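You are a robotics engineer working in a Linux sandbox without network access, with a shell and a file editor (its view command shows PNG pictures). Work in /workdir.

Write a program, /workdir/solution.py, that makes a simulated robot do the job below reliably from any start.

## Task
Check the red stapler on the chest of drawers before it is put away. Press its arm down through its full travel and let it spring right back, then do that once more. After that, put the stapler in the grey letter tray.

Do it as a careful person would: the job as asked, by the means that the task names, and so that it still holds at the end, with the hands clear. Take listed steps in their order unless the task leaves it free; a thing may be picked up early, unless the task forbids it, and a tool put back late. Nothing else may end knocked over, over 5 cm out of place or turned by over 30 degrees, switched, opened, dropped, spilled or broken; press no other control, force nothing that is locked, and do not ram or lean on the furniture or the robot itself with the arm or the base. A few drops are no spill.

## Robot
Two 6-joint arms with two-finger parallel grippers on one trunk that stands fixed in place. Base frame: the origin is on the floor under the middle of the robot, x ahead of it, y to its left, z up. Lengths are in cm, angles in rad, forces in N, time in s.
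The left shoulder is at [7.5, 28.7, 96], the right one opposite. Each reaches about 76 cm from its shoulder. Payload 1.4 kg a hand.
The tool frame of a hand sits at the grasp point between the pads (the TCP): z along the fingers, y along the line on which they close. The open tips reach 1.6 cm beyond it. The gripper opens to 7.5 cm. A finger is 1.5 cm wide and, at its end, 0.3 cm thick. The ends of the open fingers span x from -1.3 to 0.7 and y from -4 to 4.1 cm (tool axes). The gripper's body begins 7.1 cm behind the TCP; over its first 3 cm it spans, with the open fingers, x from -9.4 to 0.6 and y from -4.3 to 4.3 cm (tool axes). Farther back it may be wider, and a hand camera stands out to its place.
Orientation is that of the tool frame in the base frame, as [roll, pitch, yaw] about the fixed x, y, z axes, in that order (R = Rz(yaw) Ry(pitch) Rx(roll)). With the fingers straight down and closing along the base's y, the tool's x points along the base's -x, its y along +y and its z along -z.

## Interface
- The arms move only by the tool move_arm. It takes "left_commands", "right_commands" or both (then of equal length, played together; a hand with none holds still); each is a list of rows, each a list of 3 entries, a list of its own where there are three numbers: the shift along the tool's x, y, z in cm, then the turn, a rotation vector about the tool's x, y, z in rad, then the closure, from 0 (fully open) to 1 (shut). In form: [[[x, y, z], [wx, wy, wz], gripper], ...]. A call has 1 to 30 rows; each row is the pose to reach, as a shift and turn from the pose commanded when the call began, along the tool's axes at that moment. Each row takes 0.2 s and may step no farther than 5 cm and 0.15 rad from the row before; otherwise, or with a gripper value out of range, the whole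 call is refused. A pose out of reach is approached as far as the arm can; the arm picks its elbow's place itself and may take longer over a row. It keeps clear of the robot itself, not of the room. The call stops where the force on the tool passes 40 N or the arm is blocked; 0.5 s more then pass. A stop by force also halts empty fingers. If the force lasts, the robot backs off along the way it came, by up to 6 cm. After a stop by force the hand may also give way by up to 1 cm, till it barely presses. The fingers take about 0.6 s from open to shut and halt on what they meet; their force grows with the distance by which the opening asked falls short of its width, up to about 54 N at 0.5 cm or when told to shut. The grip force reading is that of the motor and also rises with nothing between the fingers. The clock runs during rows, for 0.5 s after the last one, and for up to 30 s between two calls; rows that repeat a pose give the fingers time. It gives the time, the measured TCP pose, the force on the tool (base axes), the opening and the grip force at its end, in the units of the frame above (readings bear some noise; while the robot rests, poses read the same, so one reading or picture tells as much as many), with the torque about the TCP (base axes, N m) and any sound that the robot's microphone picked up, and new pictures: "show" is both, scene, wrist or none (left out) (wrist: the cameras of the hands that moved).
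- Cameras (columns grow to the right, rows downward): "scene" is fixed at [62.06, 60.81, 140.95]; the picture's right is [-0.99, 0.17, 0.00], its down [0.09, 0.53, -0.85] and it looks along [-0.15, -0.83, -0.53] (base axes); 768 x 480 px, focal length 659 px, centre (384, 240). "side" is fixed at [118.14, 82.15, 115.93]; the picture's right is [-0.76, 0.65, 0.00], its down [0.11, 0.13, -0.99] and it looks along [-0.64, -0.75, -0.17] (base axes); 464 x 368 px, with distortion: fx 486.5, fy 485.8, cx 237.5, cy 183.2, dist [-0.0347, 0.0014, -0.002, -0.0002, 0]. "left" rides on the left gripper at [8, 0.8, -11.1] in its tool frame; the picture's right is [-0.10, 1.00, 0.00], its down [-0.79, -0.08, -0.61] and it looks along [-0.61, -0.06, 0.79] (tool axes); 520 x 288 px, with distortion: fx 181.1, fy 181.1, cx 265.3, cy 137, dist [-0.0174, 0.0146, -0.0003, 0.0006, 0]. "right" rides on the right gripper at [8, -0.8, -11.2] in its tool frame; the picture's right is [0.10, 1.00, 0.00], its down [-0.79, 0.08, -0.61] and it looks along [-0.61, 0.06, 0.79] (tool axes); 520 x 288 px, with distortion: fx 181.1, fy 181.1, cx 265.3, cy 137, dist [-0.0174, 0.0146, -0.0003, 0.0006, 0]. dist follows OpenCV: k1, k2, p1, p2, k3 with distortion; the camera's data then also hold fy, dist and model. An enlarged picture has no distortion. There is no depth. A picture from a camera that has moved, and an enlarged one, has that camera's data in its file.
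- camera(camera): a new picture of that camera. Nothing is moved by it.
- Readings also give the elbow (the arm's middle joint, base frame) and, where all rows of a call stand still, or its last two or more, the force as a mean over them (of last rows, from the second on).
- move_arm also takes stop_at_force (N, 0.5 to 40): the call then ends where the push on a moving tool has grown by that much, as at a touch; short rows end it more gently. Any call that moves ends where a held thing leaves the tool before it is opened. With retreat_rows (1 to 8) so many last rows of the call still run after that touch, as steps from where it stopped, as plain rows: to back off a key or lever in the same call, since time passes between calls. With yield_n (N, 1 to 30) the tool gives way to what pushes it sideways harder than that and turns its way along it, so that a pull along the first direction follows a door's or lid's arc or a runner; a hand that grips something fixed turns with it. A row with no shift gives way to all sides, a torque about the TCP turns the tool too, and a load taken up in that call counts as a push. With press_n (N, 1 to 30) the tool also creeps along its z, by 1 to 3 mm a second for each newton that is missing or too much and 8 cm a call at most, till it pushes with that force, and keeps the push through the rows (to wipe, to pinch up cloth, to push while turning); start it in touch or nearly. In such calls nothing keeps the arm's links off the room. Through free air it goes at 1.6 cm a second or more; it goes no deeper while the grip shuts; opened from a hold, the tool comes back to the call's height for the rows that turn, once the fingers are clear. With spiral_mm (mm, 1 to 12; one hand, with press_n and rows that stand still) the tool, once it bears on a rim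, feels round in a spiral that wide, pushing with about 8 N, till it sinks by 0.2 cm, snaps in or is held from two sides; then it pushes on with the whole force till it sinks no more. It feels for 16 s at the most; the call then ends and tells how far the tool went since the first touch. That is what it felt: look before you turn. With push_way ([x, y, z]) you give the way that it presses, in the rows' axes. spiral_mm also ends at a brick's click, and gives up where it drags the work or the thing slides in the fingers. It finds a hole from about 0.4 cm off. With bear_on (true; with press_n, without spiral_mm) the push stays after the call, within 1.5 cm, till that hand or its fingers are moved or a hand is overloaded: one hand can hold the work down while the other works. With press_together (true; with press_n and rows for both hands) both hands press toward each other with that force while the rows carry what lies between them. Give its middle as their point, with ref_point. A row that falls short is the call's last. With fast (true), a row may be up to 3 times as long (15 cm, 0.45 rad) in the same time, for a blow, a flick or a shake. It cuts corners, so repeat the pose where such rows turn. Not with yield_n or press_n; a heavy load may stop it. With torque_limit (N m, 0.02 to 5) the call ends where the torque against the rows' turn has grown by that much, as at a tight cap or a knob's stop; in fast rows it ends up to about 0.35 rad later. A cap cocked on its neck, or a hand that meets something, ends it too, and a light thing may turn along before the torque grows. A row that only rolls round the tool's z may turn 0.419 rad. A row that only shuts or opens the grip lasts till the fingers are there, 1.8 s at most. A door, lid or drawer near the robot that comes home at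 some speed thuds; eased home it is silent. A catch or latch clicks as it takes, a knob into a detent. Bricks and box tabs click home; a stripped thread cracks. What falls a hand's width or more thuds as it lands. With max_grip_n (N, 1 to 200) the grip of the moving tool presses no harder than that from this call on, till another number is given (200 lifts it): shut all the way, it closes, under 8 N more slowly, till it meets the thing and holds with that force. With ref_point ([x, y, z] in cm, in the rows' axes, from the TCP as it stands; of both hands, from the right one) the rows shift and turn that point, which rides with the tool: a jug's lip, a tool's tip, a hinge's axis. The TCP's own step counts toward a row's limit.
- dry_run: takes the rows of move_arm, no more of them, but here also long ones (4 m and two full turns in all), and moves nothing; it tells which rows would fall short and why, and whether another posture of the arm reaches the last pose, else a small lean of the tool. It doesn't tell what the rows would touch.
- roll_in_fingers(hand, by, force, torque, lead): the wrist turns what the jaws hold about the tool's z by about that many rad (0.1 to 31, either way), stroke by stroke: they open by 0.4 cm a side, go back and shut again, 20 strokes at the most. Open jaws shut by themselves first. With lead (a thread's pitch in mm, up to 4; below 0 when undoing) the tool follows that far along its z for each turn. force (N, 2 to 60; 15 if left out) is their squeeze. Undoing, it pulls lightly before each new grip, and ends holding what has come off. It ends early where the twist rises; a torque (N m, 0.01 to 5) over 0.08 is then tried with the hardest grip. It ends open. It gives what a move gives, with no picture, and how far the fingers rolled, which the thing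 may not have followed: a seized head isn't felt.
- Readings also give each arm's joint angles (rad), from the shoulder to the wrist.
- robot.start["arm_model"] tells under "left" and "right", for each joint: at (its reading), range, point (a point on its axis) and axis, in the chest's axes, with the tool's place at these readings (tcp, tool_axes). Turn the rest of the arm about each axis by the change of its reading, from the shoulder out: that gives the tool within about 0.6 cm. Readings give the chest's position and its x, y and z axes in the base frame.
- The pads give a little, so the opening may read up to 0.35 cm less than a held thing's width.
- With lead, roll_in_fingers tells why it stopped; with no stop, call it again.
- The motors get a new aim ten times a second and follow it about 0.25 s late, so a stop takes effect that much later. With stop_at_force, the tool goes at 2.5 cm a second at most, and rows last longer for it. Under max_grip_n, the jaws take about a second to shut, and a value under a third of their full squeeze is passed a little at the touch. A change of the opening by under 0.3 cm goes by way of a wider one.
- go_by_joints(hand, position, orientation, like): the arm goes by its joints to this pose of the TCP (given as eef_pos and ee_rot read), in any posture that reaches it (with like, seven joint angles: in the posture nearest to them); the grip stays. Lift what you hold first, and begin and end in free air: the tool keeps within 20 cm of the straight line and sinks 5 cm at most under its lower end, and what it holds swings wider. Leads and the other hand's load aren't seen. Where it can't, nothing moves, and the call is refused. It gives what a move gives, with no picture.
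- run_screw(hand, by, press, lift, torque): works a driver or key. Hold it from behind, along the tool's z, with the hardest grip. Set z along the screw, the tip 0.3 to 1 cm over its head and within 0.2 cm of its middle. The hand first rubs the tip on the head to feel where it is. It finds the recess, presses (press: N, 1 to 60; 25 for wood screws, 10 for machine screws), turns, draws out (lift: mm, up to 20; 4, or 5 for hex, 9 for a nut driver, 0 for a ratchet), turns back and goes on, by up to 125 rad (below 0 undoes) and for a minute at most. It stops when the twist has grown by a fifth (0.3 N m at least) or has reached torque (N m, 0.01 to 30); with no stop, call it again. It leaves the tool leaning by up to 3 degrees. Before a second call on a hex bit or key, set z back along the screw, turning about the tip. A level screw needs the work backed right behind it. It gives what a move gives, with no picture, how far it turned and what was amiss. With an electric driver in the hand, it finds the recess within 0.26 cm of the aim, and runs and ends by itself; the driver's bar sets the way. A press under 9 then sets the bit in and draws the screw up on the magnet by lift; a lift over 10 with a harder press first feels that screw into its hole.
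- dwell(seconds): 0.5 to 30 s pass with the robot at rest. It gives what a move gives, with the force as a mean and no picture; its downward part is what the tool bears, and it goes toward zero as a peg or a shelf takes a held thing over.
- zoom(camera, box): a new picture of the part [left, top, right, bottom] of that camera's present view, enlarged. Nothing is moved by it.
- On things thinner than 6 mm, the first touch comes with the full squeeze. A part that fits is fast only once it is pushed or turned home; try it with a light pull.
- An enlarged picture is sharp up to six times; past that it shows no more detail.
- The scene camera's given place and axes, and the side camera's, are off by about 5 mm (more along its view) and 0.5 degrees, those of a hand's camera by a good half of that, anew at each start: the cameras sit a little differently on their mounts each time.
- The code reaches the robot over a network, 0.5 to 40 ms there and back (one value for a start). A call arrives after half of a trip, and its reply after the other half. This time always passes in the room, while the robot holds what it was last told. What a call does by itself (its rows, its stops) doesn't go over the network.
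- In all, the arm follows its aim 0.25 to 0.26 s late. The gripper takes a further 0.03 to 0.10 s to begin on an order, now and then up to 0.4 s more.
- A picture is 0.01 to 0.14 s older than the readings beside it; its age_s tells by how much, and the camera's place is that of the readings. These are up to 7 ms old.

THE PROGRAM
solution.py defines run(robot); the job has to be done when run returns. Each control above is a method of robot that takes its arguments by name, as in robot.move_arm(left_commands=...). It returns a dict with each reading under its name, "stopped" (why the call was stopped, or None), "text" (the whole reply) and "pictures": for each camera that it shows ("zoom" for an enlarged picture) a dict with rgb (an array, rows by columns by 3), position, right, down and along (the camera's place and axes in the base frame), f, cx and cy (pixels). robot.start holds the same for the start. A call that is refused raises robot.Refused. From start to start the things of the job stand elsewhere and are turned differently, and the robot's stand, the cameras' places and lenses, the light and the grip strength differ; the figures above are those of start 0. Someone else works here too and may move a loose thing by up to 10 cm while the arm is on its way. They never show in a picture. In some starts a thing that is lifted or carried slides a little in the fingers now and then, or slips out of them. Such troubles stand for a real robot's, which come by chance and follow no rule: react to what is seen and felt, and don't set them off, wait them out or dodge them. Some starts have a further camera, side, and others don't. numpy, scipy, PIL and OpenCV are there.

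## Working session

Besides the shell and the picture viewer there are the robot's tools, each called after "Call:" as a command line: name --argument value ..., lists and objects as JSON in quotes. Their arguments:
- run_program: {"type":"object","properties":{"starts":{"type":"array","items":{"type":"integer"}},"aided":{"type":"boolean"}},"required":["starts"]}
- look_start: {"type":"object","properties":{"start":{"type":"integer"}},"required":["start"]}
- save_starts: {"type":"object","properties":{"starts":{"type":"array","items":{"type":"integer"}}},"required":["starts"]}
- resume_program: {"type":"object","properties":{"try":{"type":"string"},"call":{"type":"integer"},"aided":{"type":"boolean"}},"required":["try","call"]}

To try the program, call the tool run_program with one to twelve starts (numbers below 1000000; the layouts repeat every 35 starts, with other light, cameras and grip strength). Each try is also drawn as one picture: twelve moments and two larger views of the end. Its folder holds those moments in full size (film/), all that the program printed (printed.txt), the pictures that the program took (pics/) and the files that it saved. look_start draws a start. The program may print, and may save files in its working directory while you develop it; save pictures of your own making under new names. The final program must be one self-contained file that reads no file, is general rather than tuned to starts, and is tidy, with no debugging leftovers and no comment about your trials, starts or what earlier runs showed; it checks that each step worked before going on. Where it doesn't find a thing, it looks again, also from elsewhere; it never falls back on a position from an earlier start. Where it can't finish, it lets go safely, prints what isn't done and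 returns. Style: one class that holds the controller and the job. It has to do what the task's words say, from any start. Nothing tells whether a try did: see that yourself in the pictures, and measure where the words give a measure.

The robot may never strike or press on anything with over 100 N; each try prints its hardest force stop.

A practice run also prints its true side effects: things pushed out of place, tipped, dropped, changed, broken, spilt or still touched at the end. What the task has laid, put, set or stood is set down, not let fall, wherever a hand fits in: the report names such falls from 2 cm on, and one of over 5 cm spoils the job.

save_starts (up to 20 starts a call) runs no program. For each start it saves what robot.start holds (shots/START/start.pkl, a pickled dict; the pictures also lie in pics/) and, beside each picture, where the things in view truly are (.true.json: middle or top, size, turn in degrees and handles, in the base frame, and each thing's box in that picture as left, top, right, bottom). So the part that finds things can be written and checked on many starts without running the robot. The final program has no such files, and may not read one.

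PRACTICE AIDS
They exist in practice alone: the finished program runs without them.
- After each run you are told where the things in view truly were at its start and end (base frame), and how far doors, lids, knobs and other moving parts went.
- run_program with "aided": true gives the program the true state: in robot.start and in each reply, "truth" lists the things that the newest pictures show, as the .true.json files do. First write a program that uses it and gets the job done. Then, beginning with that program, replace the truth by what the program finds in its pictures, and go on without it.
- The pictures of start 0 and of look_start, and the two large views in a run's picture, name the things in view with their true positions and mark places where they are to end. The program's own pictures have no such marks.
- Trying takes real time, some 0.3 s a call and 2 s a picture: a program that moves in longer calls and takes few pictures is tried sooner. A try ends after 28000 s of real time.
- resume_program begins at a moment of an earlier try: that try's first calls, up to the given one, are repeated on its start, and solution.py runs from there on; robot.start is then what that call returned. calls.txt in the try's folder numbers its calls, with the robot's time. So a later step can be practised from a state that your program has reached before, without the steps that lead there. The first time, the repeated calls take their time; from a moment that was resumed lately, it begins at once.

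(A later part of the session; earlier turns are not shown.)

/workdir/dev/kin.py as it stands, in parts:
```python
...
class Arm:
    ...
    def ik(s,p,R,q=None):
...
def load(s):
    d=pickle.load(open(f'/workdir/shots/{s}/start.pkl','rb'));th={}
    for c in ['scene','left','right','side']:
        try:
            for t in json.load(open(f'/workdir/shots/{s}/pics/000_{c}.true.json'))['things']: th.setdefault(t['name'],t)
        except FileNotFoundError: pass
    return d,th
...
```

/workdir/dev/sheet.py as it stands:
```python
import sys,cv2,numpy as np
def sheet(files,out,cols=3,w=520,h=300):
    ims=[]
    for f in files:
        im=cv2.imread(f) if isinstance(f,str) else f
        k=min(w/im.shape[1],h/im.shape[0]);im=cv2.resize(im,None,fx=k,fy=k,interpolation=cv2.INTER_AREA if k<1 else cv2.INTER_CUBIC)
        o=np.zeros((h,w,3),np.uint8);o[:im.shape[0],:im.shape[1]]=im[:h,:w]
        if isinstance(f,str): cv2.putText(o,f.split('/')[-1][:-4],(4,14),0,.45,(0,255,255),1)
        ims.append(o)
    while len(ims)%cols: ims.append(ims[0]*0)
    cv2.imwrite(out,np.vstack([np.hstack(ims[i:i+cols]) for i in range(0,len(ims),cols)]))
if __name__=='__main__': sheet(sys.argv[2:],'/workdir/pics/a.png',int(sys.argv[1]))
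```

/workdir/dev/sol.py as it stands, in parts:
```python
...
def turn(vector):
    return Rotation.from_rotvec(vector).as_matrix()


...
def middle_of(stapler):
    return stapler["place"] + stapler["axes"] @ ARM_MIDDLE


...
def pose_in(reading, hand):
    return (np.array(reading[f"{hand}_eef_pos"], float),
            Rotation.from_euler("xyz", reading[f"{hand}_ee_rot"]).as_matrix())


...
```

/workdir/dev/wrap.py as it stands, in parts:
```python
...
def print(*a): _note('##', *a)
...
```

Call:
run_program --starts '[0,22,11,4,25,16,6,2]' --aided true

```text
start 0: the program ran to its end; ended at 98 s after 63 calls; force stops 0; side effects: none; picture: runs/009_start0/film.png
truly, at the start (base frame, cm): stapler arm middle [65.8, 1.5, 84.1], turned to -0.0 degrees (shut 0.0, open 9.0); stapler middle [65.9, 1.4, 81.6], turned 150.0 degrees; tray top [45.5, -8.5, 80.4], turned -132.0 degrees; letter tray middle [45.5, -8.5, 83.2], turned -132.0 degrees
truly, at the end (base frame, cm): stapler arm middle [52.0, -11.3, 84.5], turned to -0.0 degrees (shut 0.0, open 9.0); stapler middle [52.1, -11.4, 82.0], turned 139.0 degrees; tray top [45.5, -8.5, 80.4], turned -132.0 degrees; letter tray middle [45.5, -8.5, 83.2], turned -132.0 degrees
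truly, parts that move: stapler arm turns from 0 (shut) to 9 (open) degrees: -0 at the start, -0 to 9 on the way, -0 at the end; dial turns from 0 (shut) to 355 (open) degrees: 0 at the start, 0 to 0 on the way, 0 at the end; top chest drawer slides from 0 (shut) to 343 (open) mm: 0 at the start, 0 to 0 on the way, 0 at the end; second chest drawer slides from 0 (shut) to 343 (open) mm: 0 at the start, 0 to 0 on the way, 0 at the end
## Done look_closely@8 P P h3.7/52 h3.1/47 h3.2/48 h3.2/48

start 22: the program ran to its end; ended at 80 s after 54 calls; force stops 0; side effects: none; picture: runs/009_start22/film.png
truly, at the start (base frame, cm): stapler arm middle [69.1, 1.8, 84.1], turned to -0.0 degrees (shut 0.0, open 9.0); stapler middle [69.2, 1.8, 81.6], turned 158.0 degrees; tray top [57.8, -15.4, 80.4], turned -135.0 degrees; letter tray middle [57.8, -15.4, 83.2], turned -135.0 degrees
truly, at the end (base frame, cm): stapler arm middle [53.2, -11.3, 84.5], turned to -0.0 degrees (shut 0.0, open 9.0); stapler middle [53.3, -11.4, 82.0], turned 139.0 degrees; tray top [57.9, -15.5, 80.4], turned -135.0 degrees; letter tray middle [57.9, -15.5, 83.2], turned -135.0 degrees
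truly, parts that move: stapler arm turns from 0 (shut) to 9 (open) degrees: -0 at the start, -0 to 9 on the way, -0 at the end; top chest drawer slides from 0 (shut) to 343 (open) mm: 0 at the start, 0 to 0 on the way, 0 at the end; dial turns from 0 (shut) to 355 (open) degrees: 0 at the start, 0 to 0 on the way, 0 at the end; second chest drawer slides from 0 (shut) to 343 (open) mm: 0 at the start, 0 to 0 on the way, 0 at the end
## Done P P h4.7/62 h4.7/49 h5.0/52 h5.1/53

start 11: the program ran to its end; ended at 80 s after 54 calls; force stops 0; side effects: none; picture: runs/009_start11/film.png
truly, at the start (base frame, cm): stapler arm middle [66.3, 0.2, 84.1], turned to -0.0 degrees (shut 0.0, open 9.0); stapler middle [66.4, 0.2, 81.6], turned 174.0 degrees; tray top [51.8, -14.6, 80.4], turned -135.0 degrees; letter tray middle [51.8, -14.6, 83.2], turned -135.0 degrees
truly, at the end (base frame, cm): stapler arm middle [49.4, -18.8, 84.5], turned to -0.0 degrees (shut 0.0, open 9.0); stapler middle [49.4, -19.0, 82.0], turned 115.0 degrees; tray top [51.8, -14.7, 80.4], turned -135.0 degrees; letter tray middle [51.8, -14.7, 83.2], turned -135.0 degrees
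truly, parts that move: stapler arm turns from 0 (shut) to 9 (open) degrees: -0 at the start, -0 to 9 on the way, -0 at the end; top chest drawer slides from 0 (shut) to 343 (open) mm: 0 at the start, 0 to 0 on the way, 0 at the end; dial turns from 0 (shut) to 355 (open) degrees: 0 at the start, 0 to 0 on the way, 0 at the end; second chest drawer slides from 0 (shut) to 343 (open) mm: 0 at the start, 0 to 0 on the way, 0 at the end
## Done P P h4.8/57 h4.3/50 h4.6/53 h4.8/55

start 4: the program ran to its end; ended at 103 s after 69 calls; force stops 0; side effects: none; picture: runs/009_start4/film.png
truly, at the start (base frame, cm): stapler arm middle [64.4, 0.0, 84.1], turned to -0.0 degrees (shut 0.0, open 9.0); stapler middle [64.5, -0.1, 81.6], turned 135.0 degrees; tray top [48.0, -9.1, 80.4], turned -138.0 degrees; letter tray middle [48.0, -9.1, 83.2], turned -138.0 degrees; cream paper creaser middle [62.7, 15.6, 80.3], turned 138.0 degrees
truly, at the end (base frame, cm): stapler arm middle [49.3, -11.7, 84.5], turned to -0.0 degrees (shut 0.0, open 9.0); stapler middle [49.4, -11.8, 82.0], turned 134.0 degrees; tray top [47.9, -9.2, 80.4], turned -138.0 degrees; letter tray middle [47.9, -9.2, 83.2], turned -138.0 degrees; cream paper creaser middle [62.7, 15.6, 80.3], turned 138.0 degrees
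truly, parts that move: stapler arm turns from 0 (shut) to 9 (open) degrees: -0 at the start, -0 to 3.1 on the way, -0 at the end; dial turns from 0 (shut) to 355 (open) degrees: 0 at the start, 0 to 0 on the way, 0 at the end; top chest drawer slides from 0 (shut) to 343 (open) mm: 0 at the start, 0 to 0 on the way, 0 at the end; second chest drawer slides from 0 (shut) to 343 (open) mm: 0 at the start, 0 to 0 on the way, 0 at the end
## Done P P grip@31 h5.7/59 h5.5/44 h5.5/43 h5.5/44 STOP@15 STOP@20

start 25: the program ran to its end; ended at 131 s after 100 calls; force stops 0; side effects: tray tipped; tray on the floor; tray was pushed out of place; stapler was dropped, not set down; tray was dropped, not set down; picture: runs/009_start25/film.png
truly, at the start (base frame, cm): stapler arm middle [57.6, 13.7, 84.1], turned to -0.0 degrees (shut 0.0, open 9.0); stapler middle [57.6, 13.9, 81.6], turned -62.0 degrees; tray top [49.6, -11.3, 80.4], turned -154.0 degrees; letter tray middle [49.6, -11.3, 83.2], turned -154.0 degrees
truly, at the end (base frame, cm): stapler arm middle [38.0, -11.2, 84.1], turned to -0.0 degrees (shut 0.0, open 9.0); stapler middle [37.9, -11.1, 81.6], turned -55.0 degrees; cream paper creaser middle [66.0, 19.6, 80.3], turned 138.0 degrees; index card middle [70.4, 31.5, 80.1], turned -133.0 degrees
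truly, parts that move: stapler arm turns from 0 (shut) to 9 (open) degrees: -0 at the start, -0 to 9 on the way, -0 at the end; top chest drawer slides from 0 (shut) to 343 (open) mm: 0 at the start, 0 to 0 on the way, 0 at the end; dial turns from 0 (shut) to 355 (open) degrees: 0 at the start, 0 to 0 on the way, 0 at the end; second chest drawer slides from 0 (shut) to 343 (open) mm: 0 at the start, 0 to 0 on the way, 0 at the end
## Stopped: the stapler and the tray could not both be found P stroke@22 look_closely@23 P P h3.1/38 h3.7/39 h3.7/40 tray_stayed@62 h3.8/40 tray_stayed@66 h3.8/40 h3.8/40 tray_stayed@72 h3.8/40 h3.8/40 look_closely@85 STOP@63 STOP@69 STOP@73 STOP@77 STOP@81 STOP@82 STOP@86

start 16: the program ran to its end; ended at 50 s after 34 calls; force stops 0; side effects: none; picture: runs/009_start16/film.png
truly, at the start (base frame, cm): stapler arm middle [58.2, 2.9, 84.1], turned to -0.0 degrees (shut 0.0, open 9.0); stapler middle [58.3, 2.8, 81.6], turned 130.0 degrees; tray top [55.4, -18.2, 80.4], turned -135.0 degrees; letter tray middle [55.4, -18.2, 83.2], turned -135.0 degrees
truly, at the end (base frame, cm): stapler arm middle [58.1, 3.0, 84.1], turned to -0.0 degrees (shut 0.0, open 9.0); stapler middle [58.2, 2.8, 81.6], turned 130.0 degrees; tray top [55.4, -18.2, 80.4], turned -135.0 degrees; letter tray middle [55.4, -18.2, 83.2], turned -135.0 degrees
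truly, parts that move: stapler arm turns from 0 (shut) to 9 (open) degrees: -0 at the start, -0 to 9 on the way, -0 at the end; top chest drawer slides from 0 (shut) to 343 (open) mm: 0 at the start, 0 to 0 on the way, 0 at the end; dial turns from 0 (shut) to 355 (open) degrees: 0 at the start, 0 to 0 on the way, 0 at the end; second chest drawer slides from 0 (shut) to 343 (open) mm: 0 at the start, 0 to 0 on the way, 0 at the end
## Stopped: row 3 steps farther than a row can; nothing moved P P tray_stayed@27

start 6: the program ran to its end; ended at 71 s after 51 calls; force stops 0; side effects: none; picture: runs/009_start6/film.png
truly, at the start (base frame, cm): stapler arm middle [65.0, 4.7, 84.1], turned to -0.0 degrees (shut 0.0, open 9.0); stapler middle [64.8, 4.7, 81.6], turned -28.0 degrees; tray top [54.6, -13.2, 80.4], turned -141.0 degrees; letter tray middle [54.6, -13.2, 83.2], turned -141.0 degrees
truly, at the end (base frame, cm): stapler arm middle [49.4, -8.7, 84.5], turned to -0.0 degrees (shut 0.0, open 9.0); stapler middle [49.4, -8.6, 82.0], turned -51.0 degrees; tray top [54.6, -13.2, 80.4], turned -141.0 degrees; letter tray middle [54.6, -13.2, 83.2], turned -141.0 degrees
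truly, parts that move: stapler arm turns from 0 (shut) to 9 (open) degrees: -0 at the start, -0 to 9 on the way, -0 at the end; dial turns from 0 (shut) to 355 (open) degrees: 0 at the start, 0 to 0 on the way, 0 at the end; top chest drawer slides from 0 (shut) to 343 (open) mm: 0 at the start, 0 to 0 on the way, 0 at the end; second chest drawer slides from 0 (shut) to 343 (open) mm: 0 at the start, 0 to 0 on the way, 0 at the end
## Done P P h4.6/46 h4.7/45 h4.9/48 h4.9/48

start 2: the program ran to its end; ended at 70 s after 52 calls; force stops 0; side effects: none; picture: runs/009_start2/film.png
truly, at the start (base frame, cm): stapler arm middle [55.8, 3.4, 84.1], turned to -0.0 degrees (shut 0.0, open 9.0); stapler middle [55.7, 3.5, 81.6], turned -41.0 degrees; tray top [46.7, -12.7, 80.4], turned -135.0 degrees; letter tray middle [46.7, -12.7, 83.2], turned -135.0 degrees; cream paper creaser middle [62.2, 15.1, 80.3], turned 138.0 degrees
truly, at the end (base frame, cm): stapler arm middle [46.2, -13.7, 84.5], turned to -0.0 degrees (shut 0.0, open 9.0); stapler middle [46.1, -13.6, 82.0], turned -54.0 degrees; tray top [47.0, -13.0, 80.4], turned -135.0 degrees; letter tray middle [47.0, -13.0, 83.2], turned -135.0 degrees; cream paper creaser middle [62.2, 15.1, 80.3], turned 138.0 degrees
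truly, parts that move: stapler arm turns from 0 (shut) to 9 (open) degrees: -0 at the start, -0 to 9 on the way, -0 at the end; dial turns from 0 (shut) to 355 (open) degrees: 0 at the start, 0 to 0 on the way, 0 at the end; top chest drawer slides from 0 (shut) to 343 (open) mm: 0 at the start, 0 to 0 on the way, 0 at the end; second chest drawer slides from 0 (shut) to 343 (open) mm: 0 at the start, 0 to 0 on the way, 0 at the end
## Done P P h4.5/36 h4.6/30 h4.8/34 h4.7/34
```

```bash
cd /workdir/runs && cat > ../dev/tr.sh <<'EOF'
#!/bin/bash
# tr.sh run first last
awk -v a=$2 -v b=$3 '{ if ($1 ~ /^[0-9]+$/ && substr($0,1,1)!=" ") n=$1; if (n>=a && n<=b) print }' /workdir/runs/$1/trace.txt | grep -vE "^[0-9]+ (zoom|camera)" | sed "s/!! None \['stops so far: [0-9]*'\]//; s/the commanded pose is now.*//" | cut -c1-${4:-230}
EOF
chmod +x ../dev/tr.sh; ../dev/tr.sh 009_start4 1 32; echo; ../dev/tr.sh 009_start16 25 40
```

```text
   tray 0.8 [49.75 -8.25  3.87]
   far [65.56  0.81 80.  ] [ -0.   0. -44.] b14 c6 e0.98 f0.96 v1.03
   far [65.56  0.89 80.  ] [ -0.   0. -45.] b10 c2 e1.00 f0.98 v0.98
   tray 0.72 [48.75 -9.25  3.88]
   far [64.99 -0.32 80.  ] [ -0.   0. -45.] b4 c2 e1.00 f0.94 v0.80
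   far [65.02 -0.41 80.  ] [  0.  -0. -45.] b6 c4 e0.99 f0.97 v0.77
5 6.7 park_right_hand [ 25.17  10.44 102.24] e   Fz -0.9 w 7.51 T[64.5, -0.1, 81.6] y135.0 t0 z80.0 a-0.0
   > choose [3.25 6.11 1.05 0.44] 
6 10.5 travel<approach [ 44.27   6.92 101.05] e [-0.22  0.03  0.43] E0.0 Fz -0.1 w 7.51 T[64.5, -0.1, 81.6] y135.0 t0 z80.0 a-0.0
7 14.3 travel<approach [63.42  3.31 99.34] e [-0.41 -0.03  0.34] E0.0 Fz -0.8 w 7.51 T[64.5, -0.1, 81.6] y135.0 t0 z80.0 a-0.0
8 16.2 travel<approach [63.87  3.13 94.26] e [ 0.04 -0.21  1.11] E0.0 Fz 1.8 w 7.51 T[64.5, -0.1, 81.6] y135.0 t0 z80.0 a-0.0
   hand [62.84  0.97 82.33] d[-2.72  0.08 -1.87] [-0.8  2.   4. ] c8 e1.00 f0.97 v0.31
   > look_closely True [-2.72  0.08 -1.87]
   tray 0.64 [49.75 -8.25  3.87]
   tray 0.58 [48.75 -9.25  3.88]
   > tray_stayed True [49.75 -8.25  3.87]
   > choose [4.   0.   0.94 0.  ] 
12 20.0 approach [67.95 -0.92 90.21] e [0.13 0.14 0.7 ] E0.0 Fz 0.5 w 0.0 T[64.5, -0.1, 81.6] y135.0 t0 z80.0 a-0.0
   hand [65.98  0.86 84.11] d[ 0.42 -0.04 -0.09] [-1.5  2.6 -2.3] c4 e1.00 f0.97 v0.15
   > look_closely True [-2.72  0.08 -1.96]
14 21.4 line_up<stroke [68.12 -1.14 88.84] e [-0.04  0.05  0.63] E0.0 Fz 0.3 w 0.0 T[64.5, -0.1, 81.6] y135.0 t0 z80.0 a-0.0
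15 24.8 stroke [69.61 -2.37 87.43] e [ 1.13 -0.88  2.01] E6.6 Fz 1.3 w 0.0 T[64.5, -0.1, 81.6] y136.0 t0 z80.0 a1.0 !! stopped in row 12 (left hand): the arm was blocked (hand on something outside); 
16 26.4 stroke [67.56 -0.9  87.93] e [-0.6   0.29 -2.58] E0.0 Fz -2.6 w 0.0 T[64.5, -0.1, 81.6] y136.0 t0 z80.0 a0.0 
   > stroke True 
   hand [65.21  2.29 84.09] d[-0.77  1.43 -0.11] [-1.7  2.3  0.9] c7 e0.87 f0.97 v0.18
   > look_closely True [-2.72  0.08 -2.07]
18 27.2 line_up<stroke [68.03 -1.2  89.51] e   Fz -1.4 w 0.0 T[64.5, -0.1, 81.6] y136.0 t0 z80.0 a-0.0 
19 29.0 line_up<stroke [67.48 -0.07 87.85] e [ 0.06 -0.35 -0.36] E0.0 Fz -0.6 w 0.0 T[64.5, -0.1, 81.6] y136.0 t0 z80.0 a-0.0 
20 32.4 stroke [68.61 -1.08 87.6 ] e [ 0.86 -1.06  2.19] E6.6 Fz 1.1 w 0.0 T[64.5, -0.1, 81.6] y136.0 t0 z80.0 a0.8 !! stopped in row 12 (left hand): the arm was blocked (hand on something outside); 
21 33.9 stroke [66.53  0.47 88.14] e [-0.89  0.19 -2.37] E0.0 Fz -2.2 w 0.0 T[64.4, -0.1, 81.6] y135.0 t0 z80.0 a-0.0 
   > stroke True 
   hand [65.05  2.29 84.02] d[-0.17  0.   -0.18] [-0.9  1.4 -0.2] c19 e0.71 f0.89 v0.35
   > look_closely True [-2.72  0.08 -2.25]
   > choose [0.   0.   0.79 3.9  6.5 ] 
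23 36.8 travel<approach [62.29  4.53 90.44] e [-0.54  0.22 -1.53] E0.0 Fz 0.3 w 7.51 T[64.4, -0.1, 81.6] y135.0 t0 z80.0 a-0.0 
   hand [66.78  0.78 84.45] d[ 1.73 -1.51  0.25] [-0.6  4.3  0.9] c9 e0.98 f0.95 v0.78
   > look_closely True [-2.72  0.08 -2.  ]
   tray 0.63 [49.75 -8.25  3.87]
   tray 0.51 [48.75 -9.25  3.88]
   > tray_stayed True [49.75 -8.25  3.87]
   > choose [0.   0.   0.84 3.9  6.5 ] 
27 40.5 approach<grip [66.18  1.45 88.32] e [-0.59  0.67 -0.78] E0.0 Fz -1.0 w 6.51 T[64.4, -0.1, 81.6] y135.0 t0 z80.0 a-0.0 
   hand [66.76  0.41 84.43] d[-0.02 -0.37  0.23] [-1.9  6.1 -1. ] c9 e0.93 f0.96 v0.78
   > look_closely True [-2.72  0.08 -1.76]
29 41.3 line_up<grip [66.82  1.02 88.41] e   Fz -0.6 w 6.51 T[64.4, -0.1, 81.6] y135.0 t0 z80.0 a-0.0 
30 42.4 line_up<grip [66.72  0.76 88.37] e [-0.04  0.35 -0.12] E0.0 Fz -1.2 w 6.51 T[64.4, -0.1, 81.6] y135.0 t0 z80.0 a-0.0 
31 45.2 grip [67.4   0.35 85.73] e [ 0.64 -0.06  2.24] E0.0 Fz 3.6 w 6.47 T[64.4, -0.1, 81.6] y135.0 t0 z80.0 a-0.0 
   > grip False [0. 0. 0.]
32 46.5 set_opening<let_go [67.41  0.35 85.72] e [ 0.65 -0.06  2.23] E0.0 Fz 3.8 w 6.47 T[64.4, -0.1, 81.6] y135.0 t0 z80.0 a-0.0 

   hand [58.98  3.61 84.53] d[0.06 0.6  0.33] [ 0.4  1.1 -0.5] c4 e0.95 f0.85 v0.66
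   > look_closely True [ 0.21 -2.34  1.75]
   tray 0.71 [ 57.5  -18.75   3.93]
   tray 0.64 [ 55.   -18.5    3.89]
   > tray_stayed False [ 57.5  -18.75   3.93]
28 41.7 travel<survey [56.89  5.22 99.25] e [-0.09 -0.09  0.25] E0.0 Fz -3.4 w 7.5 T[58.2, 2.8, 81.6] y130.0 t0 z80.0 a-0.0
29 46.6 travel<survey [ 25.78  11.55 100.4 ] e [ 0.09  0.25 -0.03] E0.0 Fz -0.4 w 7.5 T[58.2, 2.8, 81.6] y130.0 t0 z80.0 a-0.0
   tray 0.7 [ 59.5  -20.75   3.94]
   far [58.36  4.86 80.  ] [  0.   0. -50.] b25 c4 e1.00 f0.96 v1.04
   far [58.29  4.66 80.  ] [ -0.   0. -50.] b25 c4 e0.98 f0.97 v1.00
   tray 0.7 [ 55.   -18.5    3.89]
   far [57.71  2.58 80.  ] [  0.   0. -51.] b14 c5 e0.99 f0.93 v0.95
   far [57.76  2.65 80.  ] [ -0.   0. -51.] b11 c3 e1.00 f0.96 v0.91
   > choose [-3.    0.    0.89  3.21  7.5 ] 
## Stopped: row 3 steps farther than a row can; nothing moved
```

View /workdir/runs/009_start4/film.png

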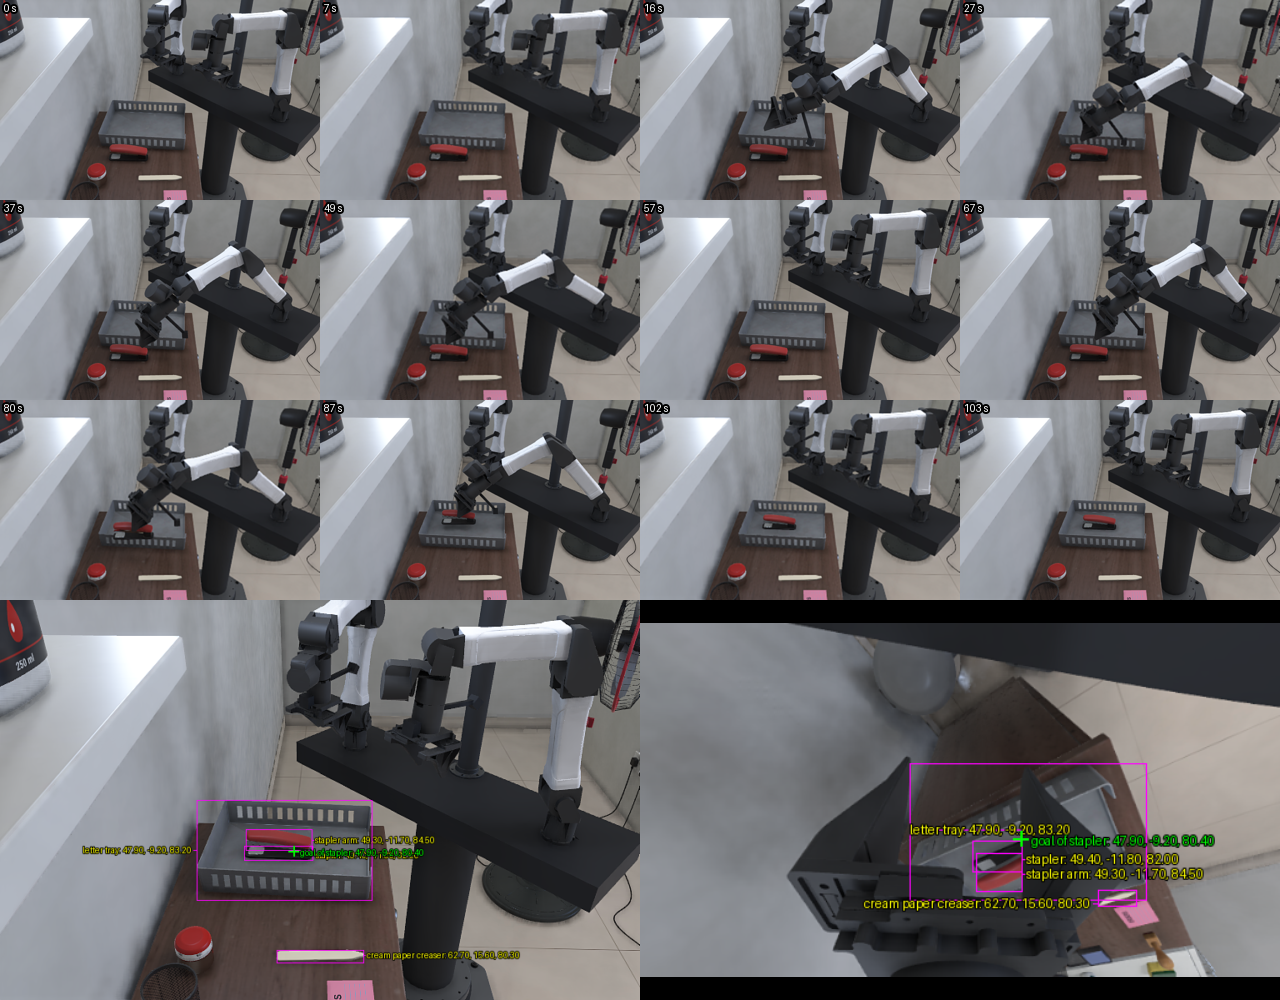

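```bash
cd /workdir/dev && python3 - <<'EOF'
from kin import *
from sol import *
np.set_printoptions(precision=3,suppress=True,linewidth=200)
for r in ['009_start4']:
    L=pickle.load(open(f'/workdir/runs/{r}/log.pkl','rb'));st=L[0][2];A=Arm(st,'left');p,R=pose_in(st,'left');out=[]
    for n,(name,kw,rep) in enumerate(L):
        if 'left_commands' in kw:
            row=kw['left_commands'][-1];p=p+R@row[0];R=R@turn(row[1]);q=np.delete(rep['left_joint angles'],2)
            qc,ok=A.ik(p,R,q);pm,Rm=pose_in(rep,'left')
            print(n,len(kw['left_commands']),qc-q,q,p-pm,rep['left_wrist_force'],bool(rep['stopped']))
            if rep['stopped']:break
EOF
for s in 0 22 11 16 6 2 25; do echo $s; grep -E "^[0-9]+ [0-9.]+ stroke" ../runs/009_start$s/trace.txt | grep -v E0.0 | cut -c1-150; done
python3 sheet.py 2 $(ls ../runs/009_start4/pics/*left.png | sed -n '2,5p')
```

```text
6 16 [-0.002  0.005  0.008 -0.015 -0.003 -0.011] [ 0.546  0.339  1.358  0.894  1.557 -0.087] [ 0.224 -0.029 -0.43 ] [-2.5, 0.9, -0.1] False
7 16 [-0.003  0.016 -0.012 -0.007 -0.006 -0.008] [ 0.347  0.784  0.998  0.407  1.056 -0.766] [ 0.409  0.031 -0.34 ] [-6.7, 2.3, -0.8] False
8 7 [-0.003  0.012  0.015 -0.01  -0.008 -0.008] [ 0.347  0.812  1.162  0.195  1.058 -0.766] [-0.041  0.211 -1.115] [5.2, -2.2, 1.8] False
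12 13 [ 0.003  0.011  0.001 -0.     0.005  0.006] [ 0.436  1.066  0.855  0.284  1.347 -0.169] [-0.128 -0.141 -0.704] [-6.8, 3.9, 0.5] False
14 4 [ 0.     0.013 -0.001 -0.01  -0.008 -0.006] [ 0.431  1.11   0.822  0.29   1.321 -0.187] [ 0.036 -0.047 -0.631] [-7.2, 3.2, 0.3] False
15 12 [-0.001  0.066  0.038  0.164  0.032 -0.001] [ 0.435  1.187  0.78   0.182  1.297 -0.19 ] [-4.174  2.543 -8.377] [3.7, -2.9, 1.3] True
0
24 42.1 stroke [67.63  0.34 84.97] e [-0.04  0.03 -0.14] E5.1 Fz 6.0 w 0.0 T[65.9, 1.4, 81.6] y150.0 t0 z80.0 a9.0 !! None ['heard: thud']
25 43.2 stroke [67.75  0.38 84.96] e [ 0.08  0.07 -0.15] E6.0 Fz 6.7 w 0.0 T[65.9, 1.4, 81.6] y150.0 t0 z80.0 a9.0
29 49.9 stroke [66.84  1.37 84.99] e [-0.06 -0.05 -0.12] E5.2 Fz 5.8 w 0.0 T[65.9, 1.4, 81.6] y150.0 t0 z80.0 a9.0 !! None ['heard: thud']
30 51.0 stroke [66.95  1.26 84.92] e [ 0.05 -0.16 -0.19] E6.1 Fz 5.3 w 0.0 T[65.9, 1.4, 81.6] y150.0 t0 z80.0 a9.0
22
15 23.9 stroke [72.44  0.88 84.94] e [ 0.01  0.01 -0.17] E5.1 Fz 6.1 w 0.0 T[69.2, 1.8, 81.6] y158.0 t0 z80.0 a9.0 !! None ['heard: thud']
16 25.0 stroke [72.52  0.88 84.88] e [ 0.09  0.01 -0.23] E5.9 Fz 4.2 w 0.0 T[69.2, 1.8, 81.6] y158.0 t0 z80.0 a9.0
20 31.6 stroke [72.4   0.95 84.81] e [-0.1  -0.02 -0.31] E5.1 Fz 6.1 w 0.0 T[69.2, 1.8, 81.6] y158.0 t0 z80.0 a9.0 !! None ['heard: thud']
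21 32.7 stroke [72.45  0.92 84.73] e [-0.05 -0.05 -0.39] E6.0 Fz 6.3 w 0.0 T[69.2, 1.8, 81.6] y158.0 t0 z80.0 a9.0
11
15 23.6 stroke [69.92  1.   85.57] e [ 0.   -0.26  0.15] E5.7 Fz 6.3 w 0.0 T[66.4, 0.2, 81.6] y174.0 t0 z80.0 a8.9 !! None ['heard: thud']
16 24.9 stroke [70.08  0.91 85.48] e [ 0.16 -0.35  0.06] E6.7 Fz 6.2 w 0.0 T[66.4, 0.2, 81.6] y174.0 t0 z80.0 a9.0
20 32.0 stroke [69.81  1.24 85.59] e [-0.18 -0.35  0.18] E5.8 Fz 5.7 w 0.0 T[66.4, 0.2, 81.6] y174.0 t0 z80.0 a9.0 !! None ['heard: thud']
21 33.4 stroke [69.89  1.19 85.49] e [-0.1  -0.4   0.08] E6.8 Fz 6.7 w 0.0 T[66.4, 0.2, 81.6] y174.0 t0 z80.0 a9.0
16
15 22.7 stroke [61.36  0.23 85.42] e [ 0.42  0.14 -0.09] E7.6 Fz 6.2 w 0.0 T[58.3, 2.8, 81.6] y130.0 t0 z80.0 a9.0 !! None ['heard: thud']
16 24.0 stroke [61.35  0.22 85.27] e [ 0.41  0.13 -0.24] E9.0 Fz 7.1 w 0.0 T[58.3, 2.8, 81.6] y130.0 t0 z80.0 a9.0
20 31.7 stroke [61.59 -0.   85.18] e [ 0.23  0.01 -0.33] E7.6 Fz 6.4 w 0.0 T[58.2, 2.8, 81.6] y130.0 t0 z80.0 a9.0 !! None ['heard: thud']
21 33.2 stroke [61.5   0.03 85.01] e [ 0.14  0.04 -0.5 ] E8.9 Fz 6.8 w 0.0 T[58.2, 2.8, 81.6] y130.0 t0 z80.0 a9.0
6
14 20.2 stroke [59.25  7.44 86.01] e [-0.03 -0.03  0.41] E8.5 Fz 11.0 w 0.0 T[64.8, 4.7, 81.6] y-28.0 t0 z80.0 a9.0 !! None ['heard: thud']
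15 21.5 stroke [59.21  7.53 85.95] e [-0.07  0.06  0.35] E10.0 Fz 11.1 w 0.0 T[64.8, 4.7, 81.6] y-28.0 t0 z80.0 a9.0
19 29.5 stroke [58.95  7.51 85.86] e [-0.35  0.06  0.26] E8.4 Fz 12.6 w 0.0 T[64.8, 4.7, 81.6] y-28.0 t0 z80.0 a9.0 !! None ['heard: thud']
20 30.8 stroke [58.86  7.47 85.83] e [-0.44  0.02  0.23] E9.9 Fz 11.1 w 0.0 T[64.8, 4.7, 81.6] y-28.0 t0 z80.0 a9.0
2
14 18.9 stroke [51.65  7.2  85.91] e [-0.41  0.11  0.12] E8.9 Fz 9.3 w 0.0 T[55.7, 3.5, 81.6] y-41.0 t0 z80.0 a9.0 !! None ['heard: thud']
15 20.2 stroke [51.63  7.21 85.89] e [-0.43  0.12  0.1 ] E10.5 Fz 10.4 w 0.0 T[55.7, 3.5, 81.6] y-41.0 t0 z80.0 a9.0
19 28.1 stroke [51.56  7.3  85.81] e [-0.53  0.32  0.02] E8.9 Fz 11.9 w 0.0 T[55.7, 3.5, 81.6] y-41.0 t0 z80.0 a9.0 !! None ['heard: thud']
20 29.4 stroke [51.53  7.29 85.78] e [-0.56  0.31 -0.01] E10.5 Fz 11.4 w 0.0 T[55.7, 3.5, 81.6] y-41.0 t0 z80.0 a9.0
25
15 22.6 stroke [54.65 17.86 82.76] e [-1.86  0.53 -3.03] E8.9 Fz 1.6 w 0.0 T[57.1, 9.3, 81.6] y-68.0 t0 z80.0 a-0.0
16 23.9 stroke [54.12 18.04 81.97] e [-2.39  0.71 -3.82] E10.5 Fz 0.6 w 0.0 T[57.1, 9.3, 81.6] y-68.0 t0 z80.0 a-0.0
17 25.2 stroke [54.15 18.07 81.95] e [-2.36  0.74 -3.84] E12.1 Fz 0.7 w 0.0 T[57.1, 9.3, 81.6] y-68.0 t0 z80.0 a-0.0
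38 54.2 stroke [55.93 12.91 85.75] e [-0.38  0.16 -0.02] E8.9 Fz 9.0 w 0.0 T[57.1, 9.3, 81.6] y-68.0 t0 z80.0 a9.0 !! None ['heard: thud']
39 55.5 stroke [55.91 12.92 85.72] e [-0.4   0.17 -0.05] E10.5 Fz 11.1 w 0.0 T[57.1, 9.3, 81.6] y-68.0 t0 z80.0 a9.0
43 63.4 stroke [56.04 12.9  85.76] e [-0.16  0.35 -0.  ] E8.9 Fz 11.5 w 0.0 T[57.1, 9.3, 81.6] y-68.0 t0 z80.0 a9.0 !! None ['heard: thud']
44 64.7 stroke [56.02 12.95 85.76] e [-0.18  0.4  -0.  ] E10.5 Fz 9.4 w 0.0 T[57.1, 9.3, 81.6] y-68.0 t0 z80.0 a9.0
```

View /workdir/pics/a.png

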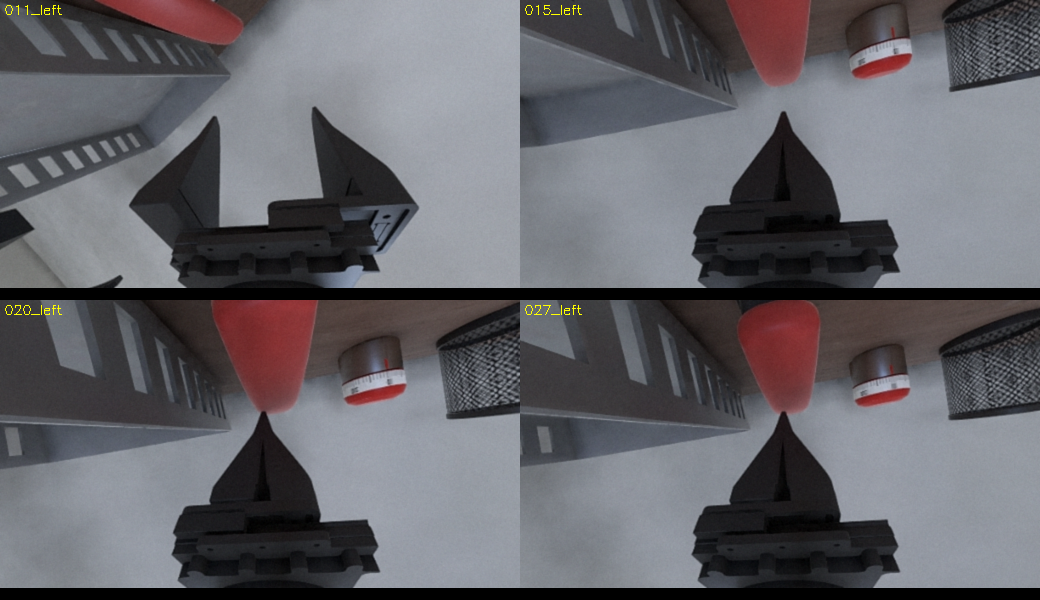

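```bash
cd /workdir/dev && python3 - <<'EOF'
from kin import *
from sol import *
np.set_printoptions(precision=2,suppress=True,linewidth=200)
def things(rep):
    T=rep['truth'];T=T['things'] if isinstance(T,dict) else T
    return {t['name']:t for t in T}
for r in ['009_start4','008_start22','008_start6','007_start0','007_start22','007_start8','007_start14','009_start11','009_start16']:
    L=pickle.load(open(f'/workdir/runs/{r}/log.pkl','rb'));st=L[0][2];A=Arm(st,'left');p,R=pose_in(st,'left');out=[]
    for n,(name,kw,rep) in enumerate(L):
        if 'left_commands' in kw:
            row=kw['left_commands'][-1];p=p+R@row[0];R=R@turn(row[1]);pm,Rm=pose_in(rep,'left')
            if np.linalg.norm(p-pm)>5:
                off=np.array(things(rep)['stapler arm']['centre'])-(middle_of(kw['stapler'])+kw['bias'])
                out.append((r,n,'lag',pm-p,'off',off,'true',round(float(np.linalg.norm(pm-p+off)),2),'cmd z',p[2].round(1),'thud' in rep['text'],'STOP' if rep['stopped'] else ''))
            if rep['stopped']:break
    for o in out[-2:]:print(*o)
L=pickle.load(open(f'/workdir/runs/009_start4/log.pkl','rb'));print('thud' in L[20][2]['text'])
EOF
./tr.sh 009_start25 9 24 200;./tr.sh 009_start25 54 74 200
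```

```text
009_start4 15 lag [ 4.17 -2.54  8.38] off [ 1.14 -1.03  1.76] true 11.99 cmd z 77.1 True STOP
008_start22 19 lag [ 3.71 -1.87  7.86] off [ 0.19  0.39 -1.14] true 7.91 cmd z 77.6 False 
008_start22 20 lag [ 4.8  -2.54  9.9 ] off [-0.01  0.39 -0.34] true 10.91 cmd z 77.1 False STOP
008_start6 36 lag [ 7.03 -3.03 10.36] off [-0.5   0.96 -1.64] true 11.09 cmd z 76.0 False 
008_start6 37 lag [ 7.83 -3.3  11.86] off [-0.4   0.96 -1.34] true 13.1 cmd z 75.7 False STOP
007_start0 25 lag [ 4.02 -1.98  8.45] off [-0.54  1.75 -3.41] true 6.13 cmd z 79.4 True 
007_start0 26 lag [ 6.79 -2.91 12.73] off [-0.64  1.85 -2.81] true 11.72 cmd z 76.5 False STOP
007_start22 16 lag [ 4.79 -2.64 10.1 ] off [ 0.03  0.39 -0.35] true 11.1 cmd z 76.9 True STOP
007_start8 29 lag [ 2.96 -1.25  6.84] off [-0.55  0.83 -0.64] true 6.66 cmd z 79.1 True 
007_start8 30 lag [ 4.29 -1.84  8.83] off [-0.55  0.83 -0.64] true 9.05 cmd z 77.0 False 
007_start14 28 lag [ 3.17 -2.    5.33] off [ 0.74 -0.02 -0.46] true 6.56 cmd z 80.0 True 
007_start14 29 lag [ 4.26 -2.94  6.91] off [ 0.74 -0.02 -0.46] true 8.68 cmd z 78.2 False 
009_start11 20 lag [ 2.63 -1.64  6.53] off [ 0.41  0.2  -1.06] true 6.43 cmd z 79.1 True 
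009_start11 21 lag [ 3.42 -2.04  7.58] off [ 0.41  0.2  -1.06] true 7.79 cmd z 78.0 False 
009_start16 20 lag [ 3.13 -1.84  6.  ] off [-1.01  2.43 -2.48] true 4.16 cmd z 80.7 True 
009_start16 21 lag [ 3.94 -2.34  6.79] off [-1.01  2.43 -2.48] true 5.21 cmd z 79.7 False 
True
   tray 0.55 [ 50.75 -12.5    3.59]
   tray 0.67 [ 49.5  -12.5    3.62]
   > tray_stayed True [ 50.75 -12.5    3.59]
   > choose [4.   3.14 0.42 0.  ] 
11 16.7 approach [56.12 16.06 89.15] e [-0.2  -0.28 -0.73] E0.0 Fz 0.9 w 0.0 T[57.6, 13.9, 81.6] y-62.0 t0 z80.0 a-0.0
   hand [58.7  12.84 84.19] d[ 0.23  0.32 -0.01] [ 1.  -0.3 -0. ] c9 e0.86 f0.90 v0.80
   > look_closely True [-1.18  0.69 -0.26]
13 18.1 line_up<stroke [56.38 16.4  88.74] e [-0.17 -0.27  0.16] E0.0 Fz 0.1 w 0.0 T[57.1, 9.3, 81.6] y-68.0 t0 z80.0 a-0.0
14 19.2 line_up<stroke [56.47 16.67 88.72] e [-0.26 -0.27  0.14] E0.0 Fz -0.7 w 0.0 T[57.1, 9.3, 81.6] y-68.0 t0 z80.0 a-0.0
15 22.6 stroke [54.65 17.86 82.76] e [-1.86  0.53 -3.03] E8.9 Fz 1.6 w 0.0 T[57.1, 9.3, 81.6] y-68.0 t0 z80.0 a-0.0
16 23.9 stroke [54.12 18.04 81.97] e [-2.39  0.71 -3.82] E10.5 Fz 0.6 w 0.0 T[57.1, 9.3, 81.6] y-68.0 t0 z80.0 a-0.0
17 25.2 stroke [54.15 18.07 81.95] e [-2.36  0.74 -3.84] E12.1 Fz 0.7 w 0.0 T[57.1, 9.3, 81.6] y-68.0 t0 z80.0 a-0.0
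20 28.4 stroke [56.66 17.18 90.13] e [-0.07  0.24 -0.75] E0.0 Fz -3.0 w 0.0 T[57.1, 9.3, 81.6] y-68.0 t0 z80.0 a-0.0
   > stroke False 
   hand None
   > look_closely False [-1.18  0.69 -0.26]
24 31.0 travel<survey [54.94 17.56 98.06] e [ 0.17  0.21 -0.94] E0.0 Fz -1.3 w 0.0 T[57.1, 9.3, 81.6] y-68.0 t0 z80.0 a-0.0
54 77.9 grip [59.46  4.74 83.37] e [0.23 0.02 0.87] E0.0 Fz 1.0 w 7.49 T[57.1, 9.3, 81.6] y-68.0 t0 z80.0 a-0.0
55 84.0 set_opening<grip [59.39  4.63 83.41] e [ 0.16 -0.09  0.91] E0.0 Fz 3.6 w 3.83 T[57.0, 9.3, 81.6] y-68.0 t1 z80.0 a0.2
   hand [57.79  7.6  84.44] d[-0.29  0.1   0.24] [ 2.4  2.  -1.9] c11 e0.78 f0.97 v0.74
   > still_held True [ 0.66  3.08 -3.3 ]
   > grip True [-0.02 -0.34  0.  ]
57 87.6 lift_clear<carry [59.07  5.86 92.75] e [ 0.35  0.95 -2.16] E-2.3 Fz -6.2 w 3.73 T[57.0, 10.8, 90.9] y-70.0 t7 z88.6 a-0.0
   hand [57.53  8.91 93.8 ] d[-0.    0.16 -0.25] [-3.3 -0.2 -0.6] c11 e0.74 f0.97 v0.76
   > still_held True [ 0.68  3.66 -3.43]
59 91.0 carry [47.73 -9.63 93.02] e [-2.82  2.66 -1.89] E-2.3 Fz 1.0 w 3.73 T[43.4, -5.7, 91.6] y-40.0 t15 z88.3 a-0.0
   hand [44.99 -7.8  94.38] d[ 0.12  0.2  -0.02] [-1.9 -0.6  0.4] c10 e0.78 f0.97 v0.76
   > still_held True [ 0.69  3.74 -3.47]
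   tray 0.3 [ 42.5  -24.75   6.88]
   tray 0.4 [ 45.5  -29.5    5.19]
   > tray_stayed False [ 47.   -29.5    5.21]
63 94.1 carry [ 41.22 -18.33  91.78] e [ 5.44  6.08 -3.13] E-2.3 Fz -5.8 w 3.73 T[37.9, -13.8, 89.9] y-52.0 t12 z87.1 a-0.0 !! None ['left hand out of reach, approached as far as the arm can: row 10 (
   hand [ 38.94 -15.84  92.89] d[-0.    0.   -0.04] [ 0.2 -0.2  0.6] c10 e0.79 f0.96 v0.76
   > still_held True [ 0.7   3.79 -3.47]
   tray 0.41 [ 38.75 -41.5    3.8 ]
   tray 0.42 [ 35.75 -41.25   4.77]
   > tray_stayed False [ 37.25 -41.25   4.79]
67 96.5 lift_clear<carry [ 40.95 -17.48  95.31] e [ 0.51 -0.31  0.02] E-2.3 Fz -4.4 w 3.73 T[37.6, -13.1, 93.2] y-52.0 t11 z90.6 a-0.0 !! None ['the left forearm leant on something, up to 4 N']
   hand [ 38.59 -15.    96.29] d[-0.07 -0.05 -0.02] [-0.1 -0.  -0.1] c11 e0.77 f0.95 v0.76
   > still_held True [ 0.7   3.8  -3.48]
69 97.7 carry [ 40.73 -17.4   95.31] e [17.76 11.98  0.02] E-2.3 Fz -6.1 w 3.73 T[37.5, -12.9, 93.2] y-52.0 t12 z90.6 a-0.0 !! None ['left hand out of reach, approached as far as the arm can: row 3 (r
   hand [ 38.39 -14.94  96.28] d[ 0.01 -0.03 -0.02] [-0.  -0.   0.2] c11 e0.76 f0.95 v0.76
   > still_held True [ 0.7   3.81 -3.45]
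   tray 0.41 [ 35.5  -46.     3.22]
   tray 0.38 [ 35.   -38.5    5.99]
   > tray_stayed False [ 35.5  -46.     3.22]
73 99.1 carry [ 40.73 -17.4   95.3 ] e [15.9  10.29 -0.01] E0.0 Fz -6.1 w 3.73 T[37.5, -12.9, 93.2] y-52.0 t12 z90.6 a-0.0 !! None ['left hand out of reach, approached as far as the arm can: row 2 (ro
   hand [ 38.37 -14.96  96.26] d[-0.02 -0.02 -0.01] [-0.  -0.  -0.1] c11 e0.77 f0.95 v0.76
   > still_held True [ 0.7   3.83 -3.44]
```

View /workdir/runs/009_start25/film.png

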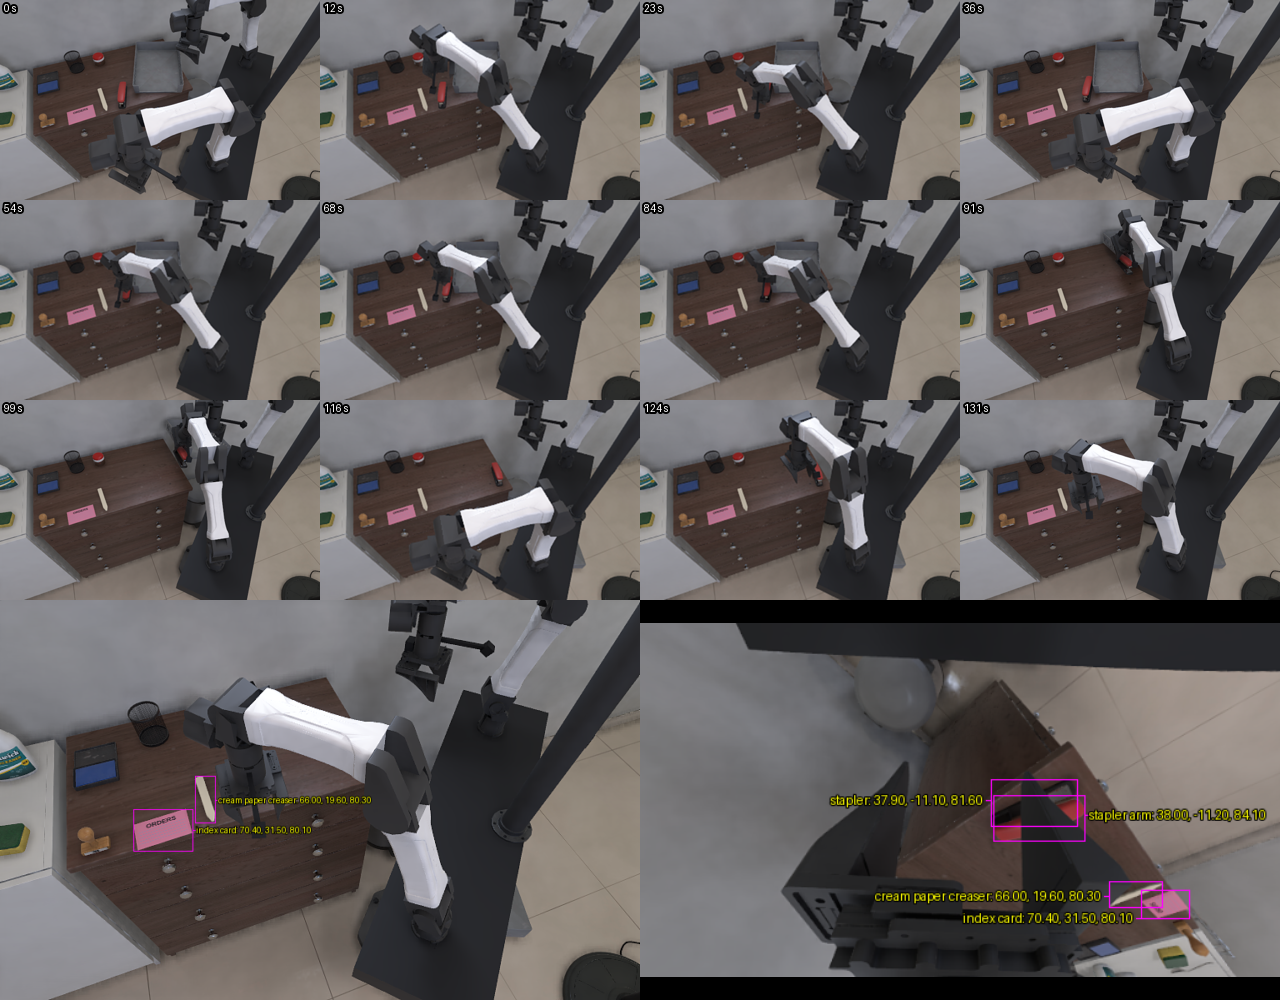

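```bash
cd /workdir/dev && cat >> kin.py <<'EOF'
def things(rep):
    T=rep.get('truth') or [];T=T['things'] if isinstance(T,dict) else T
    return {t['name']:t for t in T}
def log(r): return pickle.load(open(f'/workdir/runs/{r}/log.pkl','rb'))
EOF
python3 - <<'EOF'
from kin import *
from sol import *
np.set_printoptions(precision=2,suppress=True,linewidth=200)
L=log('009_start25');last=None
for n,(name,kw,rep) in enumerate(L):
    t=things(rep).get('letter tray')
    if t and t['centre']!=last: last=t['centre'];print(n,last,t['yaw'],t['tilt'],kw.get('tray'))
for n in (55,57,59): print(n,L[n][1]['bias'],L[n][1]['tray'],L[n][2]['left_joint angles'],L[n][2]['left_wrist_force'],L[n][2]['left_wrist_torque'],L[n][2]['left_gripper_force'],L[n][2]['text'].split('chest axes')[1][60:])
st=L[0][2];A=Arm(st,'left');p,R=pose_in(st,'left')
for n,(name,kw,rep) in enumerate(L[:60]):
    if 'left_commands' in kw:
        row=kw['left_commands'][-1];p=p+R@row[0];R=R@turn(row[1]);q=np.delete(rep['left_joint angles'],2)
        if n>54: print(n,len(kw['left_commands']),p,A.ik(p,R,q)[0],A.ik(p,R,q)[0]-q)
import cv2
cv2.imwrite('/workdir/pics/b.png',np.hstack([cv2.resize(L[n][2]['pictures'][c]['rgb'],(480,300)) for n,c in ((60,'left'),(61,'scene'),(62,'side'))])[...,::-1])
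EOF
```

```text
0 [49.6, -11.3, 83.2] -154.0 0 None
55 [50.2, -10.9, 83.3] -156.0 0 [ 50.75 -12.5    3.6 ]
57 [49.2, -9.2, 90.0] -159.0 8 [ 50.75 -12.5    3.6 ]
59 [46.4, -26.5, 87.4] -130.0 17 [ 50.75 -12.5    3.6 ]
63 [36.7, -35.1, 87.1] -141.0 13 [ 47.   -29.5    5.21]
66 [36.8, -35.1, 87.1] -141.0 13 [ 47.   -29.5    5.21]
67 [36.5, -34.4, 90.9] -141.0 12 [ 37.25 -41.25   4.79]
69 [36.4, -34.2, 90.8] -141.0 12 [ 37.25 -41.25   4.79]
72 [36.5, -34.2, 90.8] -141.0 12 [ 37.25 -41.25   4.79]
77 [36.5, -34.2, 90.7] -140.0 13 [ 35.5  -46.     3.22]
82 [36.5, -34.1, 90.6] -140.0 13 [ 35.5  -46.     3.22]
55 [-1.3   0.89 -0.14] [ 50.75 -12.5    3.6 ] [0.346, 0.991, 0.0, 1.026, 0.607, 1.08, -0.674] [-3.0, 0.3, 3.6] [0.02, 0.68, -0.02] 60.3 
57 [-1.3   0.89 -0.14] [ 50.75 -12.5    3.6 ] [0.346, 1.042, 0.0, 0.525, 1.127, 1.14, -0.728] [-0.2, 0.2, -6.2] [0.38, -0.24, 0.04] 59.7 
59 [-1.3   0.89 -0.14] [ 50.75 -12.5    3.6 ] [0.805, 0.993, 0.0, 0.593, 1.07, 1.737, 0.113] [5.1, -1.0, 1.0] [0.19, 0.09, -1.22] 59.6 , 1.0]]
55 4 [57.93  5.61 82.36] [ 0.35  1.    1.03  0.6   1.09 -0.7 ] [ 0.    0.01  0.01 -0.    0.01 -0.03]
57 15 [58.13  5.34 96.22] [ 0.35  0.99  0.52  1.09  1.08 -0.7 ] [ 0.   -0.05 -0.   -0.04 -0.06  0.02]
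59 14 [ 49.72 -11.72  96.11] [0.8  0.97 0.59 0.88 1.77 0.24] [-0.   -0.02 -0.   -0.19  0.04  0.12]
```

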